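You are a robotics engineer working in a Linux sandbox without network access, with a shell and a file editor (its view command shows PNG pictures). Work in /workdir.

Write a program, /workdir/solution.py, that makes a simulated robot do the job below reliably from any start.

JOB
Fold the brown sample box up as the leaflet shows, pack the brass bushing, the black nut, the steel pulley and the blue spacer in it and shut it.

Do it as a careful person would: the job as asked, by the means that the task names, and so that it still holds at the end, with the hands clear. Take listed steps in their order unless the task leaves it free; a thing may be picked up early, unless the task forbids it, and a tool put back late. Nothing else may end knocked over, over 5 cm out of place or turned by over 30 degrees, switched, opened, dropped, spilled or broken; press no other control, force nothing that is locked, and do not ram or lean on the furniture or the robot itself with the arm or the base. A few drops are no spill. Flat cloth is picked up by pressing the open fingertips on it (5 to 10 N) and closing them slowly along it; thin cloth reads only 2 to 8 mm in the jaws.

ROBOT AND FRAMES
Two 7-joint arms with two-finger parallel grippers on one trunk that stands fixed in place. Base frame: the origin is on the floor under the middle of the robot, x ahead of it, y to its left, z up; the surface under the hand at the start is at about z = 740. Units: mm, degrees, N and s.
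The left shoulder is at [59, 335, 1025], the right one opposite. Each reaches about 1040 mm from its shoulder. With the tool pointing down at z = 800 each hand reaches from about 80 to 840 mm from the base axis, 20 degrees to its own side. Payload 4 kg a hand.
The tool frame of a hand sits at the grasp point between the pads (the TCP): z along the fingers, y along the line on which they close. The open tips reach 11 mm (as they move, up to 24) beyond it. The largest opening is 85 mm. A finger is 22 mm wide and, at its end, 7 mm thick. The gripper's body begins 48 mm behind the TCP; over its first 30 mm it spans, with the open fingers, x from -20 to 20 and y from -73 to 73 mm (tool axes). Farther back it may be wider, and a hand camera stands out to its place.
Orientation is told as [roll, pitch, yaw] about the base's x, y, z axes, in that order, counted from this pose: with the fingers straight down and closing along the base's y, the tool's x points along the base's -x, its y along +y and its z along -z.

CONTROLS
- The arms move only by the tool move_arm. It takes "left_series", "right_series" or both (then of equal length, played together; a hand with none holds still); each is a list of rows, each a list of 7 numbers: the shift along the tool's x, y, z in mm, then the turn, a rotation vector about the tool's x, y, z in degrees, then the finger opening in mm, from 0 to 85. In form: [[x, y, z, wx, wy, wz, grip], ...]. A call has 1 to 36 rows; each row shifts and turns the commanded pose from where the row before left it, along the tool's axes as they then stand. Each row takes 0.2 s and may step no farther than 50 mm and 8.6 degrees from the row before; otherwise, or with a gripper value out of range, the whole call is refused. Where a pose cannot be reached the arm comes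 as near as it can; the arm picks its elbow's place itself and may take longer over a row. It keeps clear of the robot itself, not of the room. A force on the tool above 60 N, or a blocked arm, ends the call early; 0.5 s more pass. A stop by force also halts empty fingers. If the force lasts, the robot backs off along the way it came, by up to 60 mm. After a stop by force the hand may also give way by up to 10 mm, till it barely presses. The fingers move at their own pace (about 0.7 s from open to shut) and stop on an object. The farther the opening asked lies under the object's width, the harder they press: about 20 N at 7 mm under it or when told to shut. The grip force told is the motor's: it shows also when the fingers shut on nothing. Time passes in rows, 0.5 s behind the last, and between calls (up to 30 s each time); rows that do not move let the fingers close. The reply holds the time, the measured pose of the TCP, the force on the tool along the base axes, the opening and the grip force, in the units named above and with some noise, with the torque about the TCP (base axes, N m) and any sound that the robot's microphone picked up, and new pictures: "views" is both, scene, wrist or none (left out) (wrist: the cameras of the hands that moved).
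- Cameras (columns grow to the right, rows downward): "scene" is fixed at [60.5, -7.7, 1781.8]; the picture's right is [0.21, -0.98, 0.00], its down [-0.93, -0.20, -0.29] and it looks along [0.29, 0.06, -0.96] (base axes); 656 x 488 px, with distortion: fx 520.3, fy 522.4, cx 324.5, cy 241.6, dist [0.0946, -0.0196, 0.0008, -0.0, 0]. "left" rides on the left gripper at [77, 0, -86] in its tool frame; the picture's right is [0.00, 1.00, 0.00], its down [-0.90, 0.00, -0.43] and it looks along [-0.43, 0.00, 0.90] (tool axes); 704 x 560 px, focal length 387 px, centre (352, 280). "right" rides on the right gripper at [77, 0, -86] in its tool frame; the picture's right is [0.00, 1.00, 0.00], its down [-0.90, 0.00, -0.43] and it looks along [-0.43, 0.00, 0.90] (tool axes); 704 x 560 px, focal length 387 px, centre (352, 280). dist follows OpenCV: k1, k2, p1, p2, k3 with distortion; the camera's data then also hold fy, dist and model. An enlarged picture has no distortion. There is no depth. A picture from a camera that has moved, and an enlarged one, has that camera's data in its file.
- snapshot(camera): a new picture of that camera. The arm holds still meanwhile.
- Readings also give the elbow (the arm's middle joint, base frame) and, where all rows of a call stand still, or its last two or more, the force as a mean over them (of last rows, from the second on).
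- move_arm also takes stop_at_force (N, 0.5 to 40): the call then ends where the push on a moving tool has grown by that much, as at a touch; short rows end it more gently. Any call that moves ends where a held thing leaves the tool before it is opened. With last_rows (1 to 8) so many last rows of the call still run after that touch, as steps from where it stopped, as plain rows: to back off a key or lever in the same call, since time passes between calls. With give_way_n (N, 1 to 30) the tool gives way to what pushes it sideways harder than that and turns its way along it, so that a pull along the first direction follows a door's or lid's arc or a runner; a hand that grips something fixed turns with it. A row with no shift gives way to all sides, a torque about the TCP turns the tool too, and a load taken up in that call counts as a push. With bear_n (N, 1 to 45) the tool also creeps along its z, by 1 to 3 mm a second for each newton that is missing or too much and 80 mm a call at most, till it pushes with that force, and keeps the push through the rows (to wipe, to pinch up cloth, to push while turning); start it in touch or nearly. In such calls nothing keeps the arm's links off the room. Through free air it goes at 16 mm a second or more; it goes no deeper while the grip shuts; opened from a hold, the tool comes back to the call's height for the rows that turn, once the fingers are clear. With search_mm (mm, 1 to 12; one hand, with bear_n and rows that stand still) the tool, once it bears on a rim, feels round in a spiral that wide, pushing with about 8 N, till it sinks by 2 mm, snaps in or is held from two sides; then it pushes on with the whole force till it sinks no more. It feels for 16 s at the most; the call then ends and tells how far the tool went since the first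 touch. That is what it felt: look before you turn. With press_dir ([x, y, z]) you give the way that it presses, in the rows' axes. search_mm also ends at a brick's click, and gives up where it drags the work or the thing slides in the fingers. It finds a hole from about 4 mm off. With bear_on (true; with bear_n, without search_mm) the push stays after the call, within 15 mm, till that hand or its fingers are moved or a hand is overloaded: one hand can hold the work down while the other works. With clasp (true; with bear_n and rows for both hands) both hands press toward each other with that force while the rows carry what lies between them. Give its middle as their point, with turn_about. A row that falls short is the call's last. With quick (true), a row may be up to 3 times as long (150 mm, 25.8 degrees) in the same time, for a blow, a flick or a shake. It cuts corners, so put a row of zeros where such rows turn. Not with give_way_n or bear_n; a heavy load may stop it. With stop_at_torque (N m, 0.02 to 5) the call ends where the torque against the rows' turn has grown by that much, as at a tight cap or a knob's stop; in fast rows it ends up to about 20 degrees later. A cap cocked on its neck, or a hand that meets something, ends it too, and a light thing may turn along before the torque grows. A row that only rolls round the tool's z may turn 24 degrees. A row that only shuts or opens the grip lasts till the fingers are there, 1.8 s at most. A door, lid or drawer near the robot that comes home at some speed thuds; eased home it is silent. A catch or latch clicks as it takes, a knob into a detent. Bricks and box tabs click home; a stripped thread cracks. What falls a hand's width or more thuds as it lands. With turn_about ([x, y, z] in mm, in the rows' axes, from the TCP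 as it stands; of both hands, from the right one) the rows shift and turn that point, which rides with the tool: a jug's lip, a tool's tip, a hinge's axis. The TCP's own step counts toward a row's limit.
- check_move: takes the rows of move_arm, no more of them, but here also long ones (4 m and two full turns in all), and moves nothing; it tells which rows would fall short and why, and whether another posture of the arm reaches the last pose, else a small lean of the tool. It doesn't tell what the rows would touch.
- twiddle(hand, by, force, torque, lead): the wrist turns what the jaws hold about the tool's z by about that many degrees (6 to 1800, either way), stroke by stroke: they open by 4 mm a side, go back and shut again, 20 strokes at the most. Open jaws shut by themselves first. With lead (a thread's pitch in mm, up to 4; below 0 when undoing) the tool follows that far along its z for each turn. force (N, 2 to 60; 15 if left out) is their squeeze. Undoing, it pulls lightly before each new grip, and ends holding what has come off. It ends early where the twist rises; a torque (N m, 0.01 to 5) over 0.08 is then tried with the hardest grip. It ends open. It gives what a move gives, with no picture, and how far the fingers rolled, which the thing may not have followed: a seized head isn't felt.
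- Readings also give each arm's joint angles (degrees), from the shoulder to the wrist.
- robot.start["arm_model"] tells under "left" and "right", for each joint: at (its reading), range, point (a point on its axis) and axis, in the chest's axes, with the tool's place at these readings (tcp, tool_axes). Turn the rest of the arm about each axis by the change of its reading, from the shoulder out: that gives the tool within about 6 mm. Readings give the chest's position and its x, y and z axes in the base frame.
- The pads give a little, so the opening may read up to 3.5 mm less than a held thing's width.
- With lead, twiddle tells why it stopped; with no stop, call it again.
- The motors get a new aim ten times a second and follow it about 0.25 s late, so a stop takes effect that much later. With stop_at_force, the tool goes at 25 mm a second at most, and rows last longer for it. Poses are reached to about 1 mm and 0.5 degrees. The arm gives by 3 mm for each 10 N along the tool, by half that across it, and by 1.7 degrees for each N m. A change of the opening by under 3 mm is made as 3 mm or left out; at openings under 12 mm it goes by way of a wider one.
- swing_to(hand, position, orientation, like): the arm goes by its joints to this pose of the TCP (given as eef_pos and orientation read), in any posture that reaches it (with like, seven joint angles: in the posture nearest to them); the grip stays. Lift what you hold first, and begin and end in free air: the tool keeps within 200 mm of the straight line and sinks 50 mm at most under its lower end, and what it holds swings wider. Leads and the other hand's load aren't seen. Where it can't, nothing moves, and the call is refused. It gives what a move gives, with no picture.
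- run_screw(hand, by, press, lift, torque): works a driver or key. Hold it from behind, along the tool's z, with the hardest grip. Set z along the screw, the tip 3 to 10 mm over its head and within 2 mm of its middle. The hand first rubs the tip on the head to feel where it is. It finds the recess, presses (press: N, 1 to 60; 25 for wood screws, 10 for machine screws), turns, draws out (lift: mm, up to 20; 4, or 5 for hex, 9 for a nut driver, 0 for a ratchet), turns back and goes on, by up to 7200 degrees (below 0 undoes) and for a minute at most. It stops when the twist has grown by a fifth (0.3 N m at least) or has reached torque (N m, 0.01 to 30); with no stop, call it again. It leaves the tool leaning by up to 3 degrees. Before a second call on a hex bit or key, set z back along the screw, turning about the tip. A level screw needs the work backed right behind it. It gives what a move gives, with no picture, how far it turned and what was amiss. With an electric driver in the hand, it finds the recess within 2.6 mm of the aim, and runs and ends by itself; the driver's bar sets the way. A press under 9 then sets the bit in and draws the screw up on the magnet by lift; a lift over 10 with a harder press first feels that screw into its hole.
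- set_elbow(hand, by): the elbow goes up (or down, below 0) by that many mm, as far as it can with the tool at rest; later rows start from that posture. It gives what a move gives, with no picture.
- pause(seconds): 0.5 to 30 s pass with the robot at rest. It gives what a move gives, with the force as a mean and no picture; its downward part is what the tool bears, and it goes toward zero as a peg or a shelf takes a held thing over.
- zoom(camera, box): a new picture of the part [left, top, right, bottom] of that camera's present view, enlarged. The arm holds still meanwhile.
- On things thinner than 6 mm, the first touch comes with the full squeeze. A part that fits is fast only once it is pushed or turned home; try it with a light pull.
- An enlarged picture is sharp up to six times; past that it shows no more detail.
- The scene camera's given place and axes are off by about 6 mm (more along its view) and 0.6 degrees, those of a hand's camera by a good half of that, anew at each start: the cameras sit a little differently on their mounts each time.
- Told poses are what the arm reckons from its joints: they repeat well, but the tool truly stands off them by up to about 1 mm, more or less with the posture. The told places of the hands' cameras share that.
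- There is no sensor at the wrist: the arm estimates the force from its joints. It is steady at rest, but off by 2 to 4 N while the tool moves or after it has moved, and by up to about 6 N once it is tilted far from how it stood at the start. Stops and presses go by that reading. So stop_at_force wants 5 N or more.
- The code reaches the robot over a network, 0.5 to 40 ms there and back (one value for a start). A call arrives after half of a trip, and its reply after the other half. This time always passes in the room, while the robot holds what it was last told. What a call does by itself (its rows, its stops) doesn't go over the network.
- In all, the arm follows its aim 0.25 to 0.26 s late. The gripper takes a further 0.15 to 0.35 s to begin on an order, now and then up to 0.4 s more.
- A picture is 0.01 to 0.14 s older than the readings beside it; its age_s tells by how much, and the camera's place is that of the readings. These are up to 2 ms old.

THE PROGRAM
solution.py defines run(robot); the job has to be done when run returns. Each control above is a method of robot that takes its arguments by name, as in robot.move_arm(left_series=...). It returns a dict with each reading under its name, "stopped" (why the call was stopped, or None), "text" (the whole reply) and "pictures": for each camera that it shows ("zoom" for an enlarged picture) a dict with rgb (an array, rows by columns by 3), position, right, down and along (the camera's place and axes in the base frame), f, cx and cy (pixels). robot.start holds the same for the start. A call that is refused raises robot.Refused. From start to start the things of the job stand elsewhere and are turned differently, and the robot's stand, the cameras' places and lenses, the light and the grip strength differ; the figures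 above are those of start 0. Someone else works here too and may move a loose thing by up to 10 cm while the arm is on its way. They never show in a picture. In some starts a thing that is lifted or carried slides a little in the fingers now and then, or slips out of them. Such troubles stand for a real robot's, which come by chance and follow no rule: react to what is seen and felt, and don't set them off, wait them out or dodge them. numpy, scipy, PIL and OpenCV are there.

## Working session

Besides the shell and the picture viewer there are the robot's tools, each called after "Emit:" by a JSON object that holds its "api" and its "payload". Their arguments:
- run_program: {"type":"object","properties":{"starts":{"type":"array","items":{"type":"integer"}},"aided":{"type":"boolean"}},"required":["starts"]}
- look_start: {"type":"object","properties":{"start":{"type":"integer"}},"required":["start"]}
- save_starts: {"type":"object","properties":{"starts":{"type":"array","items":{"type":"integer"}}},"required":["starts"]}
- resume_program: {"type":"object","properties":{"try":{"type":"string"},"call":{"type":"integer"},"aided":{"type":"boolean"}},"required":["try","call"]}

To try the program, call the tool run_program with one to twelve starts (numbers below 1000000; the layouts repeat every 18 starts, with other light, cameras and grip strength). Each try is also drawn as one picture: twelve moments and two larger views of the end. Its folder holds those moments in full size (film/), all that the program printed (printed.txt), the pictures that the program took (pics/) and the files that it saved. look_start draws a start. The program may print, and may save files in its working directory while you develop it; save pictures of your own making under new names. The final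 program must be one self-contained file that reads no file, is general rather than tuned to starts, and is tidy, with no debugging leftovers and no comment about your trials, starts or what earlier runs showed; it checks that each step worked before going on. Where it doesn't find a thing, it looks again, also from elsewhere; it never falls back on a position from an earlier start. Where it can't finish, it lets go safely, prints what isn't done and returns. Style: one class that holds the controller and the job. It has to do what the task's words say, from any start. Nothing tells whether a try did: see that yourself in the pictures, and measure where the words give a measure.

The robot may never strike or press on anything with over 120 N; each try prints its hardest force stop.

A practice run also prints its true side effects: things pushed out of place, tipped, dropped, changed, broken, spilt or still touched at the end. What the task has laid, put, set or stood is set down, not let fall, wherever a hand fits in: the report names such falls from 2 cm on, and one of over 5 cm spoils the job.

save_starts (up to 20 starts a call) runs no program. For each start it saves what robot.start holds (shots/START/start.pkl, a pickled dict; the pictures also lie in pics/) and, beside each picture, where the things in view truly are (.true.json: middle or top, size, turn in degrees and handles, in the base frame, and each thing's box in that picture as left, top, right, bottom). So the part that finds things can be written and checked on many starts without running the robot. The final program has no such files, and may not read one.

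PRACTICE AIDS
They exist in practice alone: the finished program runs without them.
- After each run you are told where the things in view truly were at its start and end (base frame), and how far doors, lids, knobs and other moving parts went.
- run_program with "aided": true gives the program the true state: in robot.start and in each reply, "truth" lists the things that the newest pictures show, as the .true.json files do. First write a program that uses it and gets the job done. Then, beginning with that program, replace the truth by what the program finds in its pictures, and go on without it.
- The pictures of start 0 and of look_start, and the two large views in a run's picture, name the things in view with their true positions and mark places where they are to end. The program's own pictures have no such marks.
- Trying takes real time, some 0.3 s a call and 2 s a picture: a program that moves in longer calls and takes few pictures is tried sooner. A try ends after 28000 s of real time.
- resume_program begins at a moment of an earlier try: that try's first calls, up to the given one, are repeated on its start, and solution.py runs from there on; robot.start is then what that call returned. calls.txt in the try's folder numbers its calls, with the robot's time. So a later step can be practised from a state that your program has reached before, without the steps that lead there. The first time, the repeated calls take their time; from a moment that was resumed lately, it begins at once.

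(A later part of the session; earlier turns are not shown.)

```bash
cd /workdir && sed -n 1,420p solution.py
```

```text
"""Folds the sample box up as its leaflet shows, packs the four parts in it and shuts it.

Box frame: origin on the table under the middle of the box's floor, x away from the robot, y from the
front wall to the lid, z up. The front hand works on the front wall's side, the back hand on the lid's.
"""
import re
from collections import namedtuple
from contextlib import suppress
from functools import partial
from types import SimpleNamespace

import cv2
import numpy as np
from scipy import ndimage, optimize, signal
from scipy.spatial.transform import Rotation

X, Y, Z = np.eye(3)
HANDS = {"left": 1, "right": -1}
SIDES = {"far": 1, "near": -1}
TOOL_AT_ZERO = np.diag([-1.0, 1.0, -1.0])
EASY_POSTURE = [25.0, 24.0, 12.0, 108.0, -8.0, 51.0, -10.0]
OPEN, SHUT = 85.0, 0.0
FINGER_HALF, FINGER_THICK = 11.0, 6.0
CAMERA = np.array([77.0, 0.0, -86.0])
WRIST, NEAREST_WRIST, FARTHEST_WRIST, FARTHEST_WORK = 311.0, 255.0, 720.0, 710.0

CARD = 3.0
SIDE_X, BASE_Y, EAR_Y, LID_X, FLAP_Y = 81.6, 76.7, 73.3, 77.5, 267.5
WALL, RIM, INNER, LID, WING, FLAP = 47.8, 6.8, 45.5, 143.0, 39.5, 40.5


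def both_halves(half):
    return half + [(-x, y) for x, y in reversed(half)]


def blank_panels():
    """For each panel: the panel it hangs on, the middle of its crease and its outline in the flat blank."""
    panels = {
        "floor": (None, None, both_halves([(81.6, -76.7), (81.6, 76.7)])),
        "front wall": ("floor", (0, -76.7), both_halves([(83, -76.7), (83, -124.7)])),
        "rim": ("front wall", (0, -124.7), both_halves([(78.5, -124.7), (78.5, -131.5)])),
        "inner wall": ("rim", (0, -131.5), both_halves([(78.5, -131.5), (75.5, -177)])),
        "back wall": ("floor", (0, 76.7), both_halves([(81.5, 76.7), (81.5, 124.5)])),
        "lid": ("back wall", (0, 124.5), both_halves([(77.5, 124.5), (77.5, 267.5)])),
        "flap": ("lid", (0, 267.5), both_halves([(72, 267.5), (61, 308)])),
    }
    for side, sign in SIDES.items():
        for name, parent, (x, y), outline in (
            ("side", "floor", (81.6, 0), [(81.6, -73.3), (129.3, -73.3), (129.3, 73.3), (81.6, 73.3)]),
            ("front ear", side + " side", (0, -73.3),
             [(84, -73.3), (127.3, -73.3), (127.3, -113), (117.5, -132.5), (84, -132.5)]),
            ("back ear", side + " side", (0, 73.3), [(84, 73.3), (127.3, 73.3), (127.3, 110), (117.5, 128), (84, 128)]),
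            ("tab", "inner wall", (0, -177), [(28, -177), (62, -177), (60, -180), (30, -180)]),
            ("wing", "lid", (77.5, 0),
             [(77.5, 131), (82, 131), (94, 138.5), (105.5, 152.5), (117, 175), (117, 246), (77.5, 261)]),
        ):
            panels[f"{side} {name}"] = (parent, (sign * x, y), [(sign * a, b) for a, b in outline])
    return panels


PANELS = blank_panels()

# Warmth is (red - blue) / (red + blue) and light the brightness, both with the bare table as white.
CARD_WARMTH = 0.17
Part = namedtuple("Part", "width bore height warmth light metal slot")
PARTS = {
    "brass bushing": Part(26, 16, 20, warmth=(0.25, 1), light=(0, 9), metal=True, slot=(-30, -26)),
    "black nut": Part(40, 20, 17, warmth=(-0.25, -0.03), light=(0, 0.7), metal=False, slot=(30, -26)),
    "steel pulley": Part(44, 11, 18, warmth=(-0.14, -0.02), light=(0.4, 9), metal=True, slot=(-31, 30)),
    "blue spacer": Part(42, 26, 18, warmth=(-1, -0.18), light=(0.15, 9), metal=False, slot=(31, 30)),
}
MAP_CORNER, MAP_SIZE = np.array([100.0, -640.0]), np.array([800.0, 1280.0])
CELL, FINE_CELL = 4.0, 1.5
GRASP_HEIGHT, OVER_TABLE, OVER_WALL = 5.0, 36.0, 68.0
TRIES = 5


def sin(deg):
    return np.sin(np.radians(deg))


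def cos(deg):
    return np.cos(np.radians(deg))


def unit(v):
    return np.asarray(v, float) / np.linalg.norm(v)


def turn(axis, deg):
    return cv2.Rodrigues(unit(axis) * np.radians(deg))[0]


def span(a, b, step):
    return np.linspace(a, b, max(2, int(np.ceil(abs(b - a) / step)) + 1))


def within(value, bounds):
    return (bounds[0] < value) & (value < bounds[1])


def tool_axes(along, camera):
    z = unit(along)
    x = unit(camera - np.dot(camera, z) * z)
    return np.column_stack([x, np.cross(z, x), z])


def reach(opening):
    """How far the fingertips stand beyond the TCP at this opening."""
    return np.sqrt(57.5 ** 2 - (opening / 2 - 5.5) ** 2) - 33.0


def painted(shape, outlines):
    mask = np.zeros(shape, np.uint8)
    for outline in outlines:
        cv2.fillConvexPoly(mask, cv2.convexHull(np.int32(np.round(outline * 8))), 1, shift=3)
    return mask


def sampled(image, pixels):
    return ndimage.map_coordinates(image, [pixels[..., 1], pixels[..., 0]], order=1, cval=np.nan)


class BoxJob:
    def __init__(self, robot):
        self.robot = robot
        self.state = dict(robot.start)
        self.aim = {hand: self.measured(hand) for hand in HANDS}
        self.grip = {hand: OPEN for hand in HANDS}
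        self.white = {}
        self.mount = {hand: np.zeros(6) for hand in HANDS}
        self.table = 740.3
        self.box = {"x": 0.0, "y": 0.0, "yaw": 0.0, "rocked": False, **{name: 0.0 for name in PANELS}}
        self.parts = dict.fromkeys(PARTS)
        self.packed = set()
        self.clicks = 0
        self.blocked = np.zeros(np.int32(MAP_SIZE / CELL), bool)
        self.edge = self.far_limit = self.site = self.bounds = self.front = self.back = None

    # ------------------------------------------------------------------ controller

    def call(self, name, **arguments):
        reply = getattr(self.robot, name)(**arguments)
        self.state.update(reply)
        self.clicks += reply["text"].count("click")
        return reply

    def measured(self, hand):
        rotation = Rotation.from_euler("xyz", self.state[hand + "_orientation"], degrees=True)
        return np.array(self.state[hand + "_eef_pos"], float), rotation.as_matrix() @ TOOL_AT_ZERO

    @staticmethod
    def other(hand):
        return "right" if hand == "left" else "left"

    def force(self, hand):
        return np.array(self.state[hand + "_contact_force"], float)

    def tip(self, hand):
        p, R = self.measured(hand)
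        return p + R[:, 2] * reach(self.grip[hand])

    def deflection(self, hand):
        """How far the work keeps the fingertips from where they are told to be: about 0.6 mm for each N."""
        return self.tip(hand) - self.here(hand)[0]

    def here(self, hand, shift=(0, 0, 0), opening=None):
        """The commanded pose, shifted. A pose is (fingertip, tool axes, opening)."""
        p, R = self.aim[hand]
        opening = self.grip[hand] if opening is None else opening
        return p + R[:, 2] * reach(opening) + shift, R, opening

    def rows(self, hand, path, step):
        """The rows that lead through the path, each with the pose that it reaches."""
        p, R = self.aim[hand]
        rows = []
        for tip, axes, opening in path:
            shift = tip - axes[:, 2] * reach(opening) - p
            spin = Rotation.from_matrix(R.T @ axes).as_rotvec(degrees=True)
            n = max(1, int(np.ceil(max(np.linalg.norm(shift) / step, np.linalg.norm(spin) / 8))))
            for _ in range(n):
                row = [float(v) for v in (*(R.T @ shift / n), *(spin / n), opening)]
                p, R = p + shift / n, R @ Rotation.from_rotvec(spin / n, degrees=True).as_matrix()
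                rows.append((row, (p + R[:, 2] * reach(opening), R, opening)))
        return rows

    def play(self, paths, step=40.0, **options):
        """Leads one or both hands through their poses. Returns whether a touch that was asked for ended it."""
        while any(paths.values()):
            plan = {hand: self.rows(hand, path, step) for hand, path in paths.items() if path}
            count = min(36, *map(len, plan.values()))
            series = {hand + "_series": [row for row, _ in rows[:count]] for hand, rows in plan.items()}
            reply = self.call("move_arm", **series, **options)
            stopped = reply["stopped"]
            where = re.search(r"row (\d+)", stopped or "")
            count = int(where[1]) if where else count
            for hand, rows in plan.items():
                tip, R, self.grip[hand] = rows[count - 1][1]
                self.aim[hand] = tip - R[:, 2] * reach(self.grip[hand]), R
                if f"{hand} hand out of reach" in reply["text"]:
                    self.aim[hand] = self.measured(hand)
            paths, step = {hand: [pose for _, pose in rows[count:]] for hand, rows in plan.items()}, 1.05 * step
            if stopped:
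                idle = {hand: [self.here(hand)] for hand in HANDS if hand not in plan}
                self.aim = {hand: self.measured(hand) for hand in HANDS}
                if "left the tool" in stopped or "stop_at_force" in options:
                    self.play(idle, 6)
                else:
                    raise InterruptedError(stopped)
                if "left the tool" not in stopped:
                    return True
        return False

    def move(self, hand, path, step=40.0, **options):
        return self.play({hand: path}, step, **options)

    def wait(self, seconds):
        self.call("pause", seconds=seconds)

    def arm(self, hand, joints):
        """Pose of the TCP, and a point and the axis of each joint, at these joint angles."""
        model = self.state["arm_model"][hand]
        R, t, points, axes = np.eye(3), np.array(self.state["chest position"], float), [], []
        for angle, point, axis in zip(np.subtract(joints, model["at"]), model["point"], model["axis"]):
            step = turn(axis, angle)
            points.append(R @ point + t)
            axes.append(R @ unit(axis))
            R, t = R @ step, t + R @ (point - step @ point)
        return R @ model["tcp"] + t, R @ np.transpose(model["tool_axes"]), np.array(points), np.array(axes)

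    def posture(self, hand, p, R):
        """Joint angles for a pose, with the elbow over the arm: off the room's walls and the other arm."""
        sign = HANDS[hand]
        elbow = sign * np.clip(130 + 0.5 * sign * (p - 260 * R[:, 2])[1], 250, 380)
        low, high = np.transpose(self.state["arm_model"][hand]["range"])
        joints = np.array(EASY_POSTURE)
        for _ in range(60):
            tcp, now, points, axes = self.arm(hand, joints)
            error = np.r_[p - tcp, 300 * Rotation.from_matrix(R @ now.T).as_rotvec(),
                          0.1 * (elbow - points[3, 1]), -10 * np.radians(joints[[0, 2]])]
            sway = np.r_[np.cross(axes[:3], points[3] - points[:3])[:, 1], np.zeros(4)]
            J = np.vstack([np.cross(axes, tcp - points).T, 300 * axes.T, 0.1 * sway, 10 * np.eye(7)[[0, 2]]])
            change = np.degrees(np.linalg.solve(J.T @ J + 100 * np.eye(7), J.T @ error))
            joints = np.clip(joints + change * min(1, 20 / np.abs(change).max()), low + 5, high - 5)
            if np.abs(change).max() < 0.1:
                break
        return joints

    def reaches(self, hand, pose):
        tip, R, _ = pose
        shoulder = self.arm(hand, EASY_POSTURE)[2][1]
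        return NEAREST_WRIST < np.linalg.norm(tip - WRIST * R[:, 2] - shoulder) < FARTHEST_WRIST

    def swing(self, hand, pose):
        """Goes through free air by the joints, which keeps the elbow from drifting."""
        tip, R, opening = pose
        p = tip - R[:, 2] * reach(opening)
        angles = Rotation.from_matrix(R @ TOOL_AT_ZERO).as_euler("xyz", degrees=True)
        try:
            stopped = self.call("swing_to", hand=hand, position=p.tolist(), orientation=angles.tolist(),
                                like=self.posture(hand, p, R).tolist())["stopped"]
        except self.robot.Refused:
            self.move(hand, [pose])
            return
        self.aim[hand] = self.measured(hand) if stopped else (p, R)
        if stopped:
            raise InterruptedError(stopped)

    def raised(self, pose, height=None):
        """The pose, lifted to where a swing passes over the box."""
        if height is None:
            height = max(solid[:, 2].max() for solid in self.solids(self.box).values()) - self.table + 60
        tip, R, opening = pose
        return np.array([*tip[:2], max(tip[2], self.table + max(height, 100))]), R, opening

    def travel(self, hand, goal, height=None):
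        """Rises, crosses over the box and comes down on the goal."""
        up = self.raised(self.here(hand), height)
        self.move(hand, [up, (*up[:2], goal[2])])
        self.swing(hand, self.raised(goal, height))
        drop = self.raised(goal, height)[0][2] - goal[0][2]
        if drop > 0:
            self.move(hand, [(goal[0] + Z * left, *goal[1:]) for left in span(min(drop, 40), 0, 10)])

    # ------------------------------------------------------------------ cameras

    def view(self, hand, shot):
        """A hand camera's picture as warmth and light, blanked where the open fingers stand."""
        rgb = cv2.GaussianBlur(shot["rgb"].astype(np.float32), (0, 0), 0.8) + 1
        view = SimpleNamespace(hand=hand, eye=np.array(shot["position"], float), f=shot["f"],
                               axes=np.array([shot["right"], shot["down"], shot["along"]], float),
                               centre=np.array([shot["cx"], shot["cy"]], float))
        if hand not in self.white:
            self.white[hand] = self.table_colour(view, rgb)
        red, green, blue = np.moveaxis(rgb / self.white[hand], 2, 0)
        down, across = (np.indices(red.shape) - view.centre[::-1, None, None]) / view.f
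        hidden = (down > 0.12) & (np.abs(across) > 0.29) | (down > 0.62) | self.other_arm(view, red.shape)
        hidden = np.where(hidden, np.nan, 0).astype(np.float32)
        view.warmth, view.light = (red - blue) / (red + blue) + hidden, (red + green + blue) / 3 + hidden
        return view

    def other_arm(self, view, shape):
        hand = self.other(view.hand)
        tip, R = self.tip(hand), self.measured(hand)[1]
        radii = [20 + self.grip[hand] / 2, 45, 70]
        spine = [(tip - R[:, 2] * d, np.interp(d, [0, 40, 85], radii)) for d in range(0, 380, 10)]
        spine += [(tip - R[:, 2] * d + R[:, 0] * CAMERA[0], 32) for d in range(100, 220, 20)]
        mask = np.zeros(shape, np.uint8)
        for centre, radius in spine:
            depth = (centre - view.eye) @ view.axes[2]
            if depth > 1.5 * radius:
                cv2.circle(mask, np.int32(self.project(view, centre)).tolist(), int(view.f * radius / depth), 1, -1)
        return mask > 0

    def table_colour(self, view, rgb):
        pixels = self.project(view, self.grid((300, -480), (300, 960), 6))
        colours = np.stack([sampled(rgb[..., k], pixels) for k in range(3)], -1).reshape(-1, 3)
        colours = colours[colours[:, 1] > 0.6 * np.nanpercentile(colours[:, 1], 80)]
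        warmth = (colours[:, 0] - colours[:, 2]) / (colours[:, 0] + colours[:, 2])
        return np.median(colours[warmth < np.percentile(warmth, 20) + CARD_WARMTH / 2], 0)

    def look(self, *hands):
        return [self.view(hand, self.call("snapshot", camera=hand)["pictures"][hand]) for hand in hands]

    def project(self, view, points, mount=None):
        shift, spin = np.split((mount or self.mount)[view.hand], 2)
        seen = ((points - view.eye) @ view.axes.T - shift) @ cv2.Rodrigues(np.radians(spin))[0]
        return view.centre + view.f * seen[..., :2] / np.maximum(seen[..., 2:], 20)

    def grid(self, corner, size, cell):
        x, y = np.meshgrid(*(c + np.arange(0, s, cell) for c, s in zip(corner, size)), indexing="ij")
        return np.stack([x, y, np.full(x.shape, self.table)], -1)

    # ------------------------------------------------------------------ seeing the box

    @staticmethod
    def heading(box):
        return turn(Z, box["yaw"]) * [np.copysign(1, cos(box["yaw"])), 1, 1]

    def at(self, x, y, z=0.0, box=None):
        box = box or self.box
        return np.array([box["x"], box["y"], self.table]) + self.heading(box) @ [x, y, z]

    def way(self, x, y, z=0.0):
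        return self.heading(self.box) @ np.array([x, y, z], float)

    def local(self, spot):
        return (np.array([*spot[:2], self.table]) - self.at(0, 0)) @ self.heading(self.box)

    def solids(self, box):
        """Corners of each panel's two faces in the base frame."""
        rock = turn(-X, box["back wall"] * box["rocked"])
        pivot, heading = np.array([0, BASE_Y, CARD / 2]), self.heading(box)
        frames = {"floor": (heading @ rock, heading @ (pivot - rock @ pivot) + [box["x"], box["y"], self.table])}
        solids = {}
        for name, (parent, crease, outline) in PANELS.items():
            if parent:
                R, t = frames[parent]
                hinge, fold = np.array([*crease, CARD / 2]), turn([crease[1], -crease[0], 0], box[name])
                frames[name] = R @ fold, t + R @ (hinge - fold @ hinge)
            R, t = frames[name]
            solids[name] = np.array([(x, y, z) for z in (0, CARD) for x, y in outline]) @ R.T + t
        return solids

    @staticmethod
    def cardness(view):
        """1 where a picture shows card, -1 where it shows something else, 0 where it is dark or hidden."""
        card = np.interp(view.warmth / CARD_WARMTH, [0.35, 0.65, 2.2, 2.6], [-1, 1, 1, -1])
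        return np.nan_to_num(card * (view.light > 0.15))

    def place_box(self, views, turns):
        """Slides and turns the model over the table to where its outline covers the most card."""
        points, half = self.grid(MAP_CORNER, MAP_SIZE, CELL), 100
        maps = [np.nan_to_num(sampled(self.cardness(v), self.project(v, points))) for v in views]
        middle, best = np.array([self.box["x"], self.box["y"]]), -np.inf
        for yaw in self.box["yaw"] + turns:
            solids, score = self.solids({**self.box, "yaw": yaw}).values(), 0
            for view, card in zip(views, maps):
                rays = [solid - view.eye for solid in solids]
                cast = [view.eye + ray * (self.table - view.eye[2]) / ray[:, 2:] for ray in rays]
                shadow = painted((2 * half + 1,) * 2, [(c[:, 1::-1] - middle[::-1]) / CELL + half for c in cast])
                score = score + signal.fftconvolve(card, shadow[::-1, ::-1], "same")
            if score.max() > best:
                best, found = score.max(), (*points.reshape(-1, 3)[score.argmax(), :2], yaw)
        self.box.update(zip(("x", "y", "yaw"), found))

    def scan_crease(self, views, name):
        """Sets a crease to the angle at which the outline covers the most card, or leaves it where none shows."""
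        cards = [self.cardness(view) for view in views]
        options = [{name: angle} for angle in np.arange(-60 * ("ear" in name), 111, 5.0)]
        if name == "front wall":
            options = [{name: angle, "rim": curl, "inner wall": curl}
                       for angle in np.arange(0, 91, 7.5) for curl in (0, 10, 25, 40, 55, 90)]
        if name == "back wall":
            options = [{**option, "rocked": rocked} for option in options[:20] for rocked in (False, True)]

        def cover(option):
            solids = self.solids({**self.box, **option}).values()
            return sum((card * painted(card.shape, [self.project(view, s) for s in solids])).sum()
                       for view, card in zip(views, cards)) - sum(4 * abs(option[n] - self.box[n]) for n in option)

        self.box.update(max([{}, *options], key=cover))

    def edges(self, view, search):
        """Points on the model's outline in a picture, each with the card's edge that is seen nearest to it."""
        corners = [self.project(view, solid) for solid in self.solids(self.box).values()]
        covered = painted(view.warmth.shape, corners).astype(np.float32)
        rows, first = [], 0
        for pixels in corners:
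            hull = cv2.convexHull(np.float32(pixels), returnPoints=False).ravel()
            for a, b in zip(hull, np.roll(hull, -1)):
                count = int(min(np.linalg.norm(pixels[b] - pixels[a]), 800) / 4)
                rows += [(first + a, first + b, (k + 0.5) / count) for k in range(count)]
            first += len(pixels)
        a, b, share = np.transpose(rows)
        a, b, share, pixels = a.astype(int), b.astype(int), share[:, None], np.vstack(corners)
        run = pixels[b] - pixels[a]
        points, normals = pixels[a] + share * run, run[:, ::-1] * [1, -1] / np.linalg.norm(run, axis=1)[:, None]
        offsets = np.arange(-search, search + 0.1, 0.5)
        across = points[:, None] + offsets[:, None] * normals[:, None]
```

```bash
cd /workdir && sed -n 420,800p solution.py
```

```text
        across = points[:, None] + offsets[:, None] * normals[:, None]
        inside, outside = (sampled(view.warmth, across + k * normals[:, None]) for k in (-1.5, 1.5))
        drop = (np.clip(inside, 0, CARD_WARMTH) - np.clip(outside, 0, CARD_WARMTH)) / CARD_WARMTH
        keep = (sampled(covered, points + 2 * normals) < 0.1) & np.isfinite(drop).all(1)
        keep &= (sampled(view.light, points + 3 * normals) > 0.3) & (sampled(view.light, points - 4 * normals) > 0.2)
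        peak = offsets[np.argmax(np.nan_to_num(drop) * (1 - 0.3 * np.abs(offsets) / search), 1)]
        weight = np.maximum(np.nan_to_num(drop) - 0.25, 0) * (np.abs(offsets - peak[:, None]) <= 2.5)
        gap = (weight * offsets).sum(1) / np.maximum(weight.sum(1), 1e-6)
        seen = weight.max(1) > 0.1
        use = keep & seen
        return SimpleNamespace(a=a[use], b=b[use], share=share[use], normals=normals[use], expected=keep.sum(),
                               points=(points + gap[:, None] * normals)[use], gap=gap[use])

    def fit_box(self, views, names=(), calibrate=False):
        """Fits the model's outline to the card's edges and returns the share of it that then lies on them."""
        names = ["x", "y", "yaw", *names]
        hands = list(HANDS) if calibrate else []
        start = np.r_[[self.box[n] for n in names], np.zeros(6 * len(hands))]
        slack = np.r_[100, 100, 100, [10] * (len(names) - 3), ([3] * 3 + [0.35] * 3) * len(hands)]

        def model(values):
            return ({**self.box, **dict(zip(names, values))},
                    {**self.mount, **dict(zip(hands, values[len(names):].reshape(-1, 6)))})

        def misfit(values, found):
            box, mount = model(values)
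            corners, gaps = np.vstack(list(self.solids(box).values())), []
            for view, e in zip(views, found):
                pixels = self.project(view, corners, mount)
                gaps.append(((pixels[e.a] + e.share * (pixels[e.b] - pixels[e.a]) - e.points) * e.normals).sum(1))
            return np.r_[np.concatenate(gaps), (values - start) / slack]

        values = start
        for search in (12, 8, 4, 3):
            found = [self.edges(view, search) for view in views]
            values = optimize.least_squares(misfit, values, bounds=(values - 15, values + 15), loss="cauchy",
                                            f_scale=search / 4, args=(found,), x_scale="jac", max_nfev=8).x
            self.box, self.mount = model(values)
        found = [self.edges(view, 3) for view in views]
        return sum((np.abs(e.gap) < 1.5).sum() for e in found) / max(sum(e.expected for e in found), 50)

    # ------------------------------------------------------------------ seeing the parts and the table

    def part_score(self, part, views, points):
        """How well each point fits the top of a part: by its rim, its bore, the plain face between and its colour."""
        offset = (np.arange(-30, 31)[:, None] + 1j * np.arange(-30, 31)) * FINE_CELL
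        radius, radial = np.abs(offset), np.exp(-2j * np.angle(offset))
        rings = [radial * np.exp(-(radius - diameter / 2) ** 2) for diameter in (part.width, part.bore)]
        face = within(radius, (part.bore / 2 + 1.5, part.width / 2 - 1.5))
        mean = lambda image, shape: signal.fftconvolve(image, shape / np.abs(shape).sum(), "same").real
        score, votes = 0, 0.1
        for view in views:
            pixels = self.project(view, points + part.height * Z)
            warmth, light = sampled(view.warmth, pixels), sampled(view.light, pixels)
            slope = np.nan_to_num(np.tensordot([1, 1j], np.gradient(np.log(light)), 1))
            edge = slope ** 2 / (np.abs(slope) ** 2 + 0.025 ** 2)
            rim, bore = (np.maximum(mean(edge, ring), 0) for ring in rings)
            colour = mean(within(warmth, part.warmth) & within(light, part.light) | part.metal & (light > 1.1), face)
            ground = mean(within(warmth, (-0.035, 1.35 * CARD_WARMTH)) & (light > 0.25), np.abs(radius - 36) < 4)
            shown = mean(np.isfinite(light), radius < 26) > 0.99
            shape = np.sqrt(rim * bore) * (1.25 - 0.35 * mean(np.abs(edge), face))
            score = score + shown * (shape + 0.5 * colour * ground - 0.3 * (1 - ground))
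            votes = votes + shown
        return cv2.GaussianBlur(score / votes, (0, 0), 0.6)

    def find_parts(self, views, around=None, least=0.52):
        """The places of the parts that the pictures show. Each place goes to the part that fits it best."""
        corner, size = (MAP_CORNER, MAP_SIZE) if around is None else (around - 160, (320, 320))
        points = self.grid(corner, size, FINE_CELL)
        distance = lambda spot: np.linalg.norm(points[..., :2] - spot, axis=2)
        scores, found = {name: self.part_score(part, views, points) for name, part in PARTS.items()}, {}
        for name, spot in self.parts.items():
            scores[name] *= self.on_map(self.blocked, points) < 0.5
            if spot is not None:
                scores[name] += 0.12 * (distance(spot) < 12)
        while scores:
            name = max(scores, key=lambda n: scores[n].max())
            score = scores.pop(name)
            if score.max() > least:
                found[name] = points.reshape(-1, 3)[score.argmax(), :2]
                for rest in scores.values():
                    rest[distance(found[name]) < 30] = 0
        return found

    def track_parts(self, views):
        for name, spot in self.parts.items():
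            if spot is not None and name not in self.packed:
                self.parts[name] = self.find_parts(views, spot).get(name, spot)

    def level(self, spot, height):
        return np.array([*spot[:2], self.table + height])

    @staticmethod
    def on_map(cells, spots):
        index = (np.asarray(spots)[..., :2] - MAP_CORNER) / CELL
        return ndimage.map_coordinates(cells.astype(float), np.moveaxis(index, -1, 0), order=1, mode="nearest")

    @staticmethod
    def distance_to(outlines):
        """For each cell of the table's map, how far it lies from these outlines."""
        cells = [(np.array(outline)[:, 1::-1] - MAP_CORNER[::-1]) / CELL for outline in outlines]
        return CELL * ndimage.distance_transform_edt(1 - painted(np.int32(MAP_SIZE / CELL), cells))

    def map_table(self, views):
        """Marks what is not bare table, and finds the room between the table's edge and the leaflet."""
        points, votes = self.grid(MAP_CORNER, MAP_SIZE, CELL), []
        for view in views:
            shade = np.log(view.light)
            rough = np.abs(cv2.GaussianBlur(shade, (0, 0), 0.7) - cv2.GaussianBlur(shade, (0, 0), 2.5))
            odd = (np.abs(cv2.GaussianBlur(view.warmth, (0, 0), 2)) > 0.03) | (view.light < 0.4) | (rough > 0.035)
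            votes.append(sampled(ndimage.maximum_filter(odd, 7) + 0 * rough, self.project(view, points)))
        seen = np.isfinite(votes).sum(0)
        blocked = (np.nansum(votes, 0) > 0.6 * seen) & (self.distance_to(self.solids(self.box).values()) > 16)
        for spot in self.parts.values():
            if spot is not None:
                blocked &= np.linalg.norm(points[..., :2] - spot, axis=2) > 42
        labels = ndimage.label(blocked)[0]
        blocked &= np.bincount(labels.ravel())[labels] > 40
        ahead = np.abs(points[..., 1]) < 330
        depths, middle = points[blocked & ahead, 0], self.at(0, 65)[0]
        self.edge = depths[depths < middle].max(initial=150)
        self.far_limit = depths[depths > middle].min(initial=FARTHEST_WORK)
        self.blocked = blocked | (seen == 0) & ~(ahead & within(points[..., 0], (self.edge, self.far_limit)))
        turned = cos(self.box["yaw"]) < 0
        self.front, self.back = ("left", "right") if turned else ("right", "left")
        self.site = {"y": 40.0 * HANDS[self.front], "yaw": 180.0 * turned}
        self.pick_site(110, 190)

    def pick_site(self, near, far):
        """Picks the site for work that needs so much table before the box's middle and so much room beyond it."""
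        easy = min(max(430.0, self.edge + 170), self.far_limit - 202)
        self.site["x"] = min(max(easy, self.edge + near + 12), self.far_limit - far - 12)
        self.bounds = min(self.edge + near, self.site["x"] - 12), self.far_limit - far

    def overlook(self):
        """Pictures of the whole table, from both sides and from ahead."""
        views = []
        for x, y, along, camera in ((500, 330, -Z, Y), (540, 160, sin(10) * X - cos(10) * Z, X)):
            for hand, sign in HANDS.items():
                self.travel(hand, (self.level((x, sign * y), 385), tool_axes(along, camera * [1, sign, 1]), OPEN), 300)
            views += self.look(*HANDS)
        return views

    def survey(self):
        """Finds the blank and the parts. Seen from several sides, the blank also shows how the cameras sit."""
        for _ in range(3):
            views = self.overlook()
            self.place_box(views, np.arange(0, 360, 4.0))
            self.withdraw()
            share = self.fit_box(views + self.look(*HANDS), calibrate=True)
            if share > 0.85:
                self.parts.update(self.find_parts(views))
                return self.map_table(views)
            self.mount = {hand: np.zeros(6) for hand in HANDS}
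        raise RuntimeError("the flat box was not found")

    # ------------------------------------------------------------------ keeping track of the box

    def station(self, hand):
        """A pose clear of the work, from which the hand's camera sees the box over the fingers."""
        middle, sign = self.at(0, 70, 20), HANDS[hand]
        eye = self.level((middle[0], np.clip(middle[1] + sign * 255, -300, 300)), 360)
        R = tool_axes(unit(middle + sign * 50 * Y - eye) * cos(14) + X * sin(14), X)
        return eye - R @ CAMERA + R[:, 2] * reach(OPEN), R, OPEN

    def withdraw(self, *hands):
        for hand in hands or HANDS:
            if np.linalg.norm(self.here(hand)[0] - self.station(hand)[0]) > 25:
                self.travel(hand, self.station(hand))

    def match_box(self, views, guess, names):
        self.box = dict(guess)
        self.place_box(views, np.arange(-30, 31, 3.0))
        for name in names:
            self.scan_crease(views, name)
        kept = {name: self.box[name] for name in PANELS if name not in names}
        share = self.fit_box(views, [name for name in PANELS if self.box[name] or name in names])
        self.box.update(kept)
        return share, self.box

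    def observe(self, names=(), earlier=None, hands=tuple(HANDS)):
        """Measures anew where the box stands and how far the named creases are folded. Returns the pictures."""
        guesses = [dict(self.box), earlier or self.box]
        self.withdraw(*hands)
        views = self.look(*hands)
        for last in (len(hands) < 2, True):
            matches = [self.match_box(views, guesses[0], names)]
            if matches[0][0] < 0.88:
                matches += [self.match_box(views, guess, names) for guess in (matches[0][1], guesses[1])]
            share, self.box = max(matches, key=lambda match: match[0])
            if share > 0.7:
                return views
            if last:
                raise RuntimeError("the box doesn't look as it should")
            views = self.overlook()
            self.withdraw()

    def unmoved(self, hand):
        """Whether this hand's camera shows the box where it was measured."""
        measured, before = dict(self.box), np.array([self.at(0, 0), self.at(0, 200)])
        share = self.fit_box(self.look(hand), [name for name in PANELS if self.box[name]])
        shift = np.abs([self.at(0, 0), self.at(0, 200)] - before).max()
        self.box = measured
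        return share > 0.5 and shift < 5

    def confirm(self, hand):
        if not self.unmoved(hand):
            raise InterruptedError("the box has moved")

    def step(self, what, done, action, *names):
        """Does an action until the pictures show that it is done."""
        for _ in range(TRIES):
            if done():
                return
            earlier = dict(self.box)
            try:
                action()
            except InterruptedError as reason:
                print(f"Interrupted while {what}: {reason}")
                self.let_go()
            views = self.observe(names, earlier)
            if not done():
                self.track_parts(views)
        if not done():
            raise RuntimeError(f"{what} didn't work")

    def let_go(self):
        """Sets down what a hand holds and lifts both hands off the work."""
        for hand in HANDS:
            if self.holding(hand):
                self.set_down(hand)
            width = self.state[hand + "_width"]
            opening = self.grip[hand] if width < 2 else min(width + 14, OPEN)
            self.move(hand, [self.here(hand, opening=opening)] * 3 + [self.here(hand, Z * 30, opening)], step=6)

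    # ------------------------------------------------------------------ hands on the box

    def upright(self, hand, camera, lean=0.0):
        """Tool axes that lean to the hand's own end of the box, with the camera "out" at that end or "far"."""
        out = self.way(0, -1 if hand == self.front else 1)
        return tool_axes(-Z * cos(lean) - out * sin(lean), out if camera == "out" else self.way(1, 0))

    def press(self, hand, pose, force):
        """Comes down on the box with shut fingers and presses on it."""
        lifted = lambda by: (pose[0] + Z * by, *pose[1:])
        self.travel(hand, lifted(max(self.table + 62 - pose[0][2], 15)))
        if self.move(hand, [lifted(5)], step=5, stop_at_force=10):
            raise InterruptedError("something is under the hand")
        idle, depth = self.force(hand)[2], 0.0
        for _ in range(3):
            missing = force - (self.force(hand)[2] - idle)
            if missing < 3:
                break
            depth += missing / 2.3
            self.move(hand, [lifted(-depth)], step=5)

    def hold(self, hand, x, y, force=20.0, z=CARD, lean=22.0):
        """Holds the box down at this point. While its lid lies flat, it is first brought back to its site."""
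        if self.box["back wall"] < 10 and (not self.at_site(3) or any(map(self.in_way, PARTS))):
            self.make_room()
        R = self.upright(hand, "out", lean)
        self.press(hand, (self.at(x, y, z) - R[:, 0] * FINGER_HALF, R, SHUT), force)
        self.confirm(self.other(hand))

    def brace(self, hand, towards):
        """Makes a holding hand draw the box against a push that is to come, so that it doesn't slide."""
        slack = np.clip(6 + self.force(hand) @ towards, 4, 14)
        self.move(hand, [self.here(hand, slack * (towards - 0.3 * Z))], step=4)

    # ------------------------------------------------------------------ parts

    def locate(self, name):
        for look in (self.overlook, self.observe, self.overlook):
            if self.parts[name] is None:
                self.parts[name] = self.find_parts(look()).get(name)
                self.withdraw()
        if self.parts[name] is None:
            raise RuntimeError(f"the {name} was not found")
        return self.parts[name]

    def spot_part(self, hand, name):
        """Looks at the place where a part should be and returns how far from there it is."""
        before = self.parts[name]
        self.parts[name] = self.find_parts(self.look(hand), before).get(name)
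        return np.inf if self.parts[name] is None else np.linalg.norm(self.parts[name] - before)

    def grasp_for(self, name):
        """The hand and the tool axes that leave the fingers, the gripper's body and its camera the most room."""
        spot, solids = self.parts[name], self.solids(self.box).values()
        hand = "left" if spot[1] > self.site["y"] else "right"
        others = [p for other, p in self.parts.items() if other != name and p is not None]
        low, tall = (self.distance_to([s for s in solids if s[:, 2].max() > self.table + height]) for height in (8, 65))
        fixed = CELL * ndimage.distance_transform_edt(~self.blocked)

        def room(R):
            x, y = R[:2, 0], R[:2, 1]
            fingers = spot + np.outer([-1, 1], y) * (PARTS[name].width / 2 + 16)
            gaps = [np.linalg.norm(fingers - p, axis=1).min() - 22 for p in others]
            body = [spot - 60 * y, spot + 60 * y, spot + 85 * x]
            gaps += [*self.on_map(low, fingers) - 8, *self.on_map(tall, body) - 15]
            return min(20, *gaps, *self.on_map(fixed, [spot + 60 * x, *fingers])) + R[0, 0] + 50 * abs(R[2, 2])

        choices = [turn(Z, a) @ tool_axes(-Z, X) for a in range(-90, 91, 30)]
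        choices.append(tool_axes(-Z * cos(16) - X * sin(16), X))
        choices = [R for R in choices if self.reaches(hand, (self.level(spot, 30), R, SHUT))]
        if not choices:
            raise RuntimeError(f"the {name} is out of reach")
        return hand, max(choices, key=room)

    def holding(self, hand):
        return self.grip[hand] == SHUT and self.state[hand + "_width"] > 12

    def pick(self, name):
        self.locate(name)
        hand, R = self.grasp_for(name)
        width = PARTS[name].width

        def over(height, opening):
            return self.level(self.parts[name], height) + R[:, 2] * (reach(opening) - reach(width)), R, opening

        self.travel(hand, over(140, OPEN))
        for height, opening in ((62, OPEN), (30, width + 24)):
            if self.spot_part(hand, name) > 20:
                raise InterruptedError("it has moved")
            self.move(hand, [over(height, opening)] * 2, step=15)
        if self.move(hand, [over(GRASP_HEIGHT, width + 24)], step=5, stop_at_force=10):
            raise InterruptedError("the fingers met something")
        self.move(hand, [self.here(hand, opening=SHUT)] * 5)
        return hand

    def carry(self, hand, name, route, R=None):
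        """Carries a part through these (place, height) points."""
        for spot, height in route:
            self.move(hand, [(self.level(spot, height), self.here(hand)[1] if R is None else R, SHUT)], step=20)
            if not self.holding(hand):
                self.parts[name] = None
                raise InterruptedError(f"the {name} is not in the fingers")

    def set_down(self, hand, floor=0.0):
        """Lowers a part until it stands, and opens the fingers."""
        tip, R, _ = self.here(hand)
        self.move(hand, [(self.level(tip, floor - 1), R, SHUT)], step=4, stop_at_force=6)
        self.move(hand, [self.here(hand, opening=min(self.state[hand + "_width"] + 8, OPEN))] * 4)
        self.move(hand, [self.here(hand, Z * 70)] + [self.here(hand, Z * 120, OPEN)] * 3, step=15)

    # ------------------------------------------------------------------ making room

    def slide_path(self):
        """Poses of the blank on its way to the site, drawn back where a corner would meet the leaflet."""
        farthest = lambda box: max(solid[:, 0].max() for solid in self.solids(box).values())
        change = {key: self.site[key] - self.box[key] for key in self.site}
        change["yaw"] = (change["yaw"] + 180) % 360 - 180
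        path = []
        for t in span(0, 1, 1 / max(4, abs(change["yaw"]) / 2, np.hypot(change["x"], change["y"]) / 8)):
            box = {**self.box, **{key: self.box[key] + t * change[key] for key in change}}
            limit = np.interp(t, [0, 0.3], [max(farthest(self.box), self.far_limit - 20), self.far_limit - 20])
            path.append({**box, "x": box["x"] - max(0.0, farthest(box) - limit)})
        return path

    def room_needed(self):
        """For each cell of the map, how far it lies outside of the room that the blank and the hands need."""
        site = {**self.box, **self.site}
        work = np.array(both_halves([(150, -225), (150, 325)])) @ self.heading(site)[:2, :2].T + [site["x"], site["y"]]
        swept = [solid for box in self.slide_path() for solid in self.solids(box).values()]
        return self.distance_to([work, *swept]) - 45

    def in_way(self, name):
        spot = self.parts[name]
        return spot is None or self.on_map(self.room_needed(), [spot])[0] < 0

    def set_aside(self, name):
        spot, points = self.locate(name), self.grid(MAP_CORNER, MAP_SIZE, CELL)[..., :2]
        if not self.in_way(name):
            return
        hand = self.grasp_for(name)[0]
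        free = (self.room_needed() > 12) & (CELL * ndimage.distance_transform_edt(~self.blocked) > 65)
        free &= (points[..., 0] > 330) & (points[..., 0] < self.far_limit - 20) & (HANDS[hand] * points[..., 1] > -100)
        for other, p in self.parts.items():
            if other != name and p is not None:
                free &= np.linalg.norm(points - p, axis=2) > 80
        if not free.any():
```

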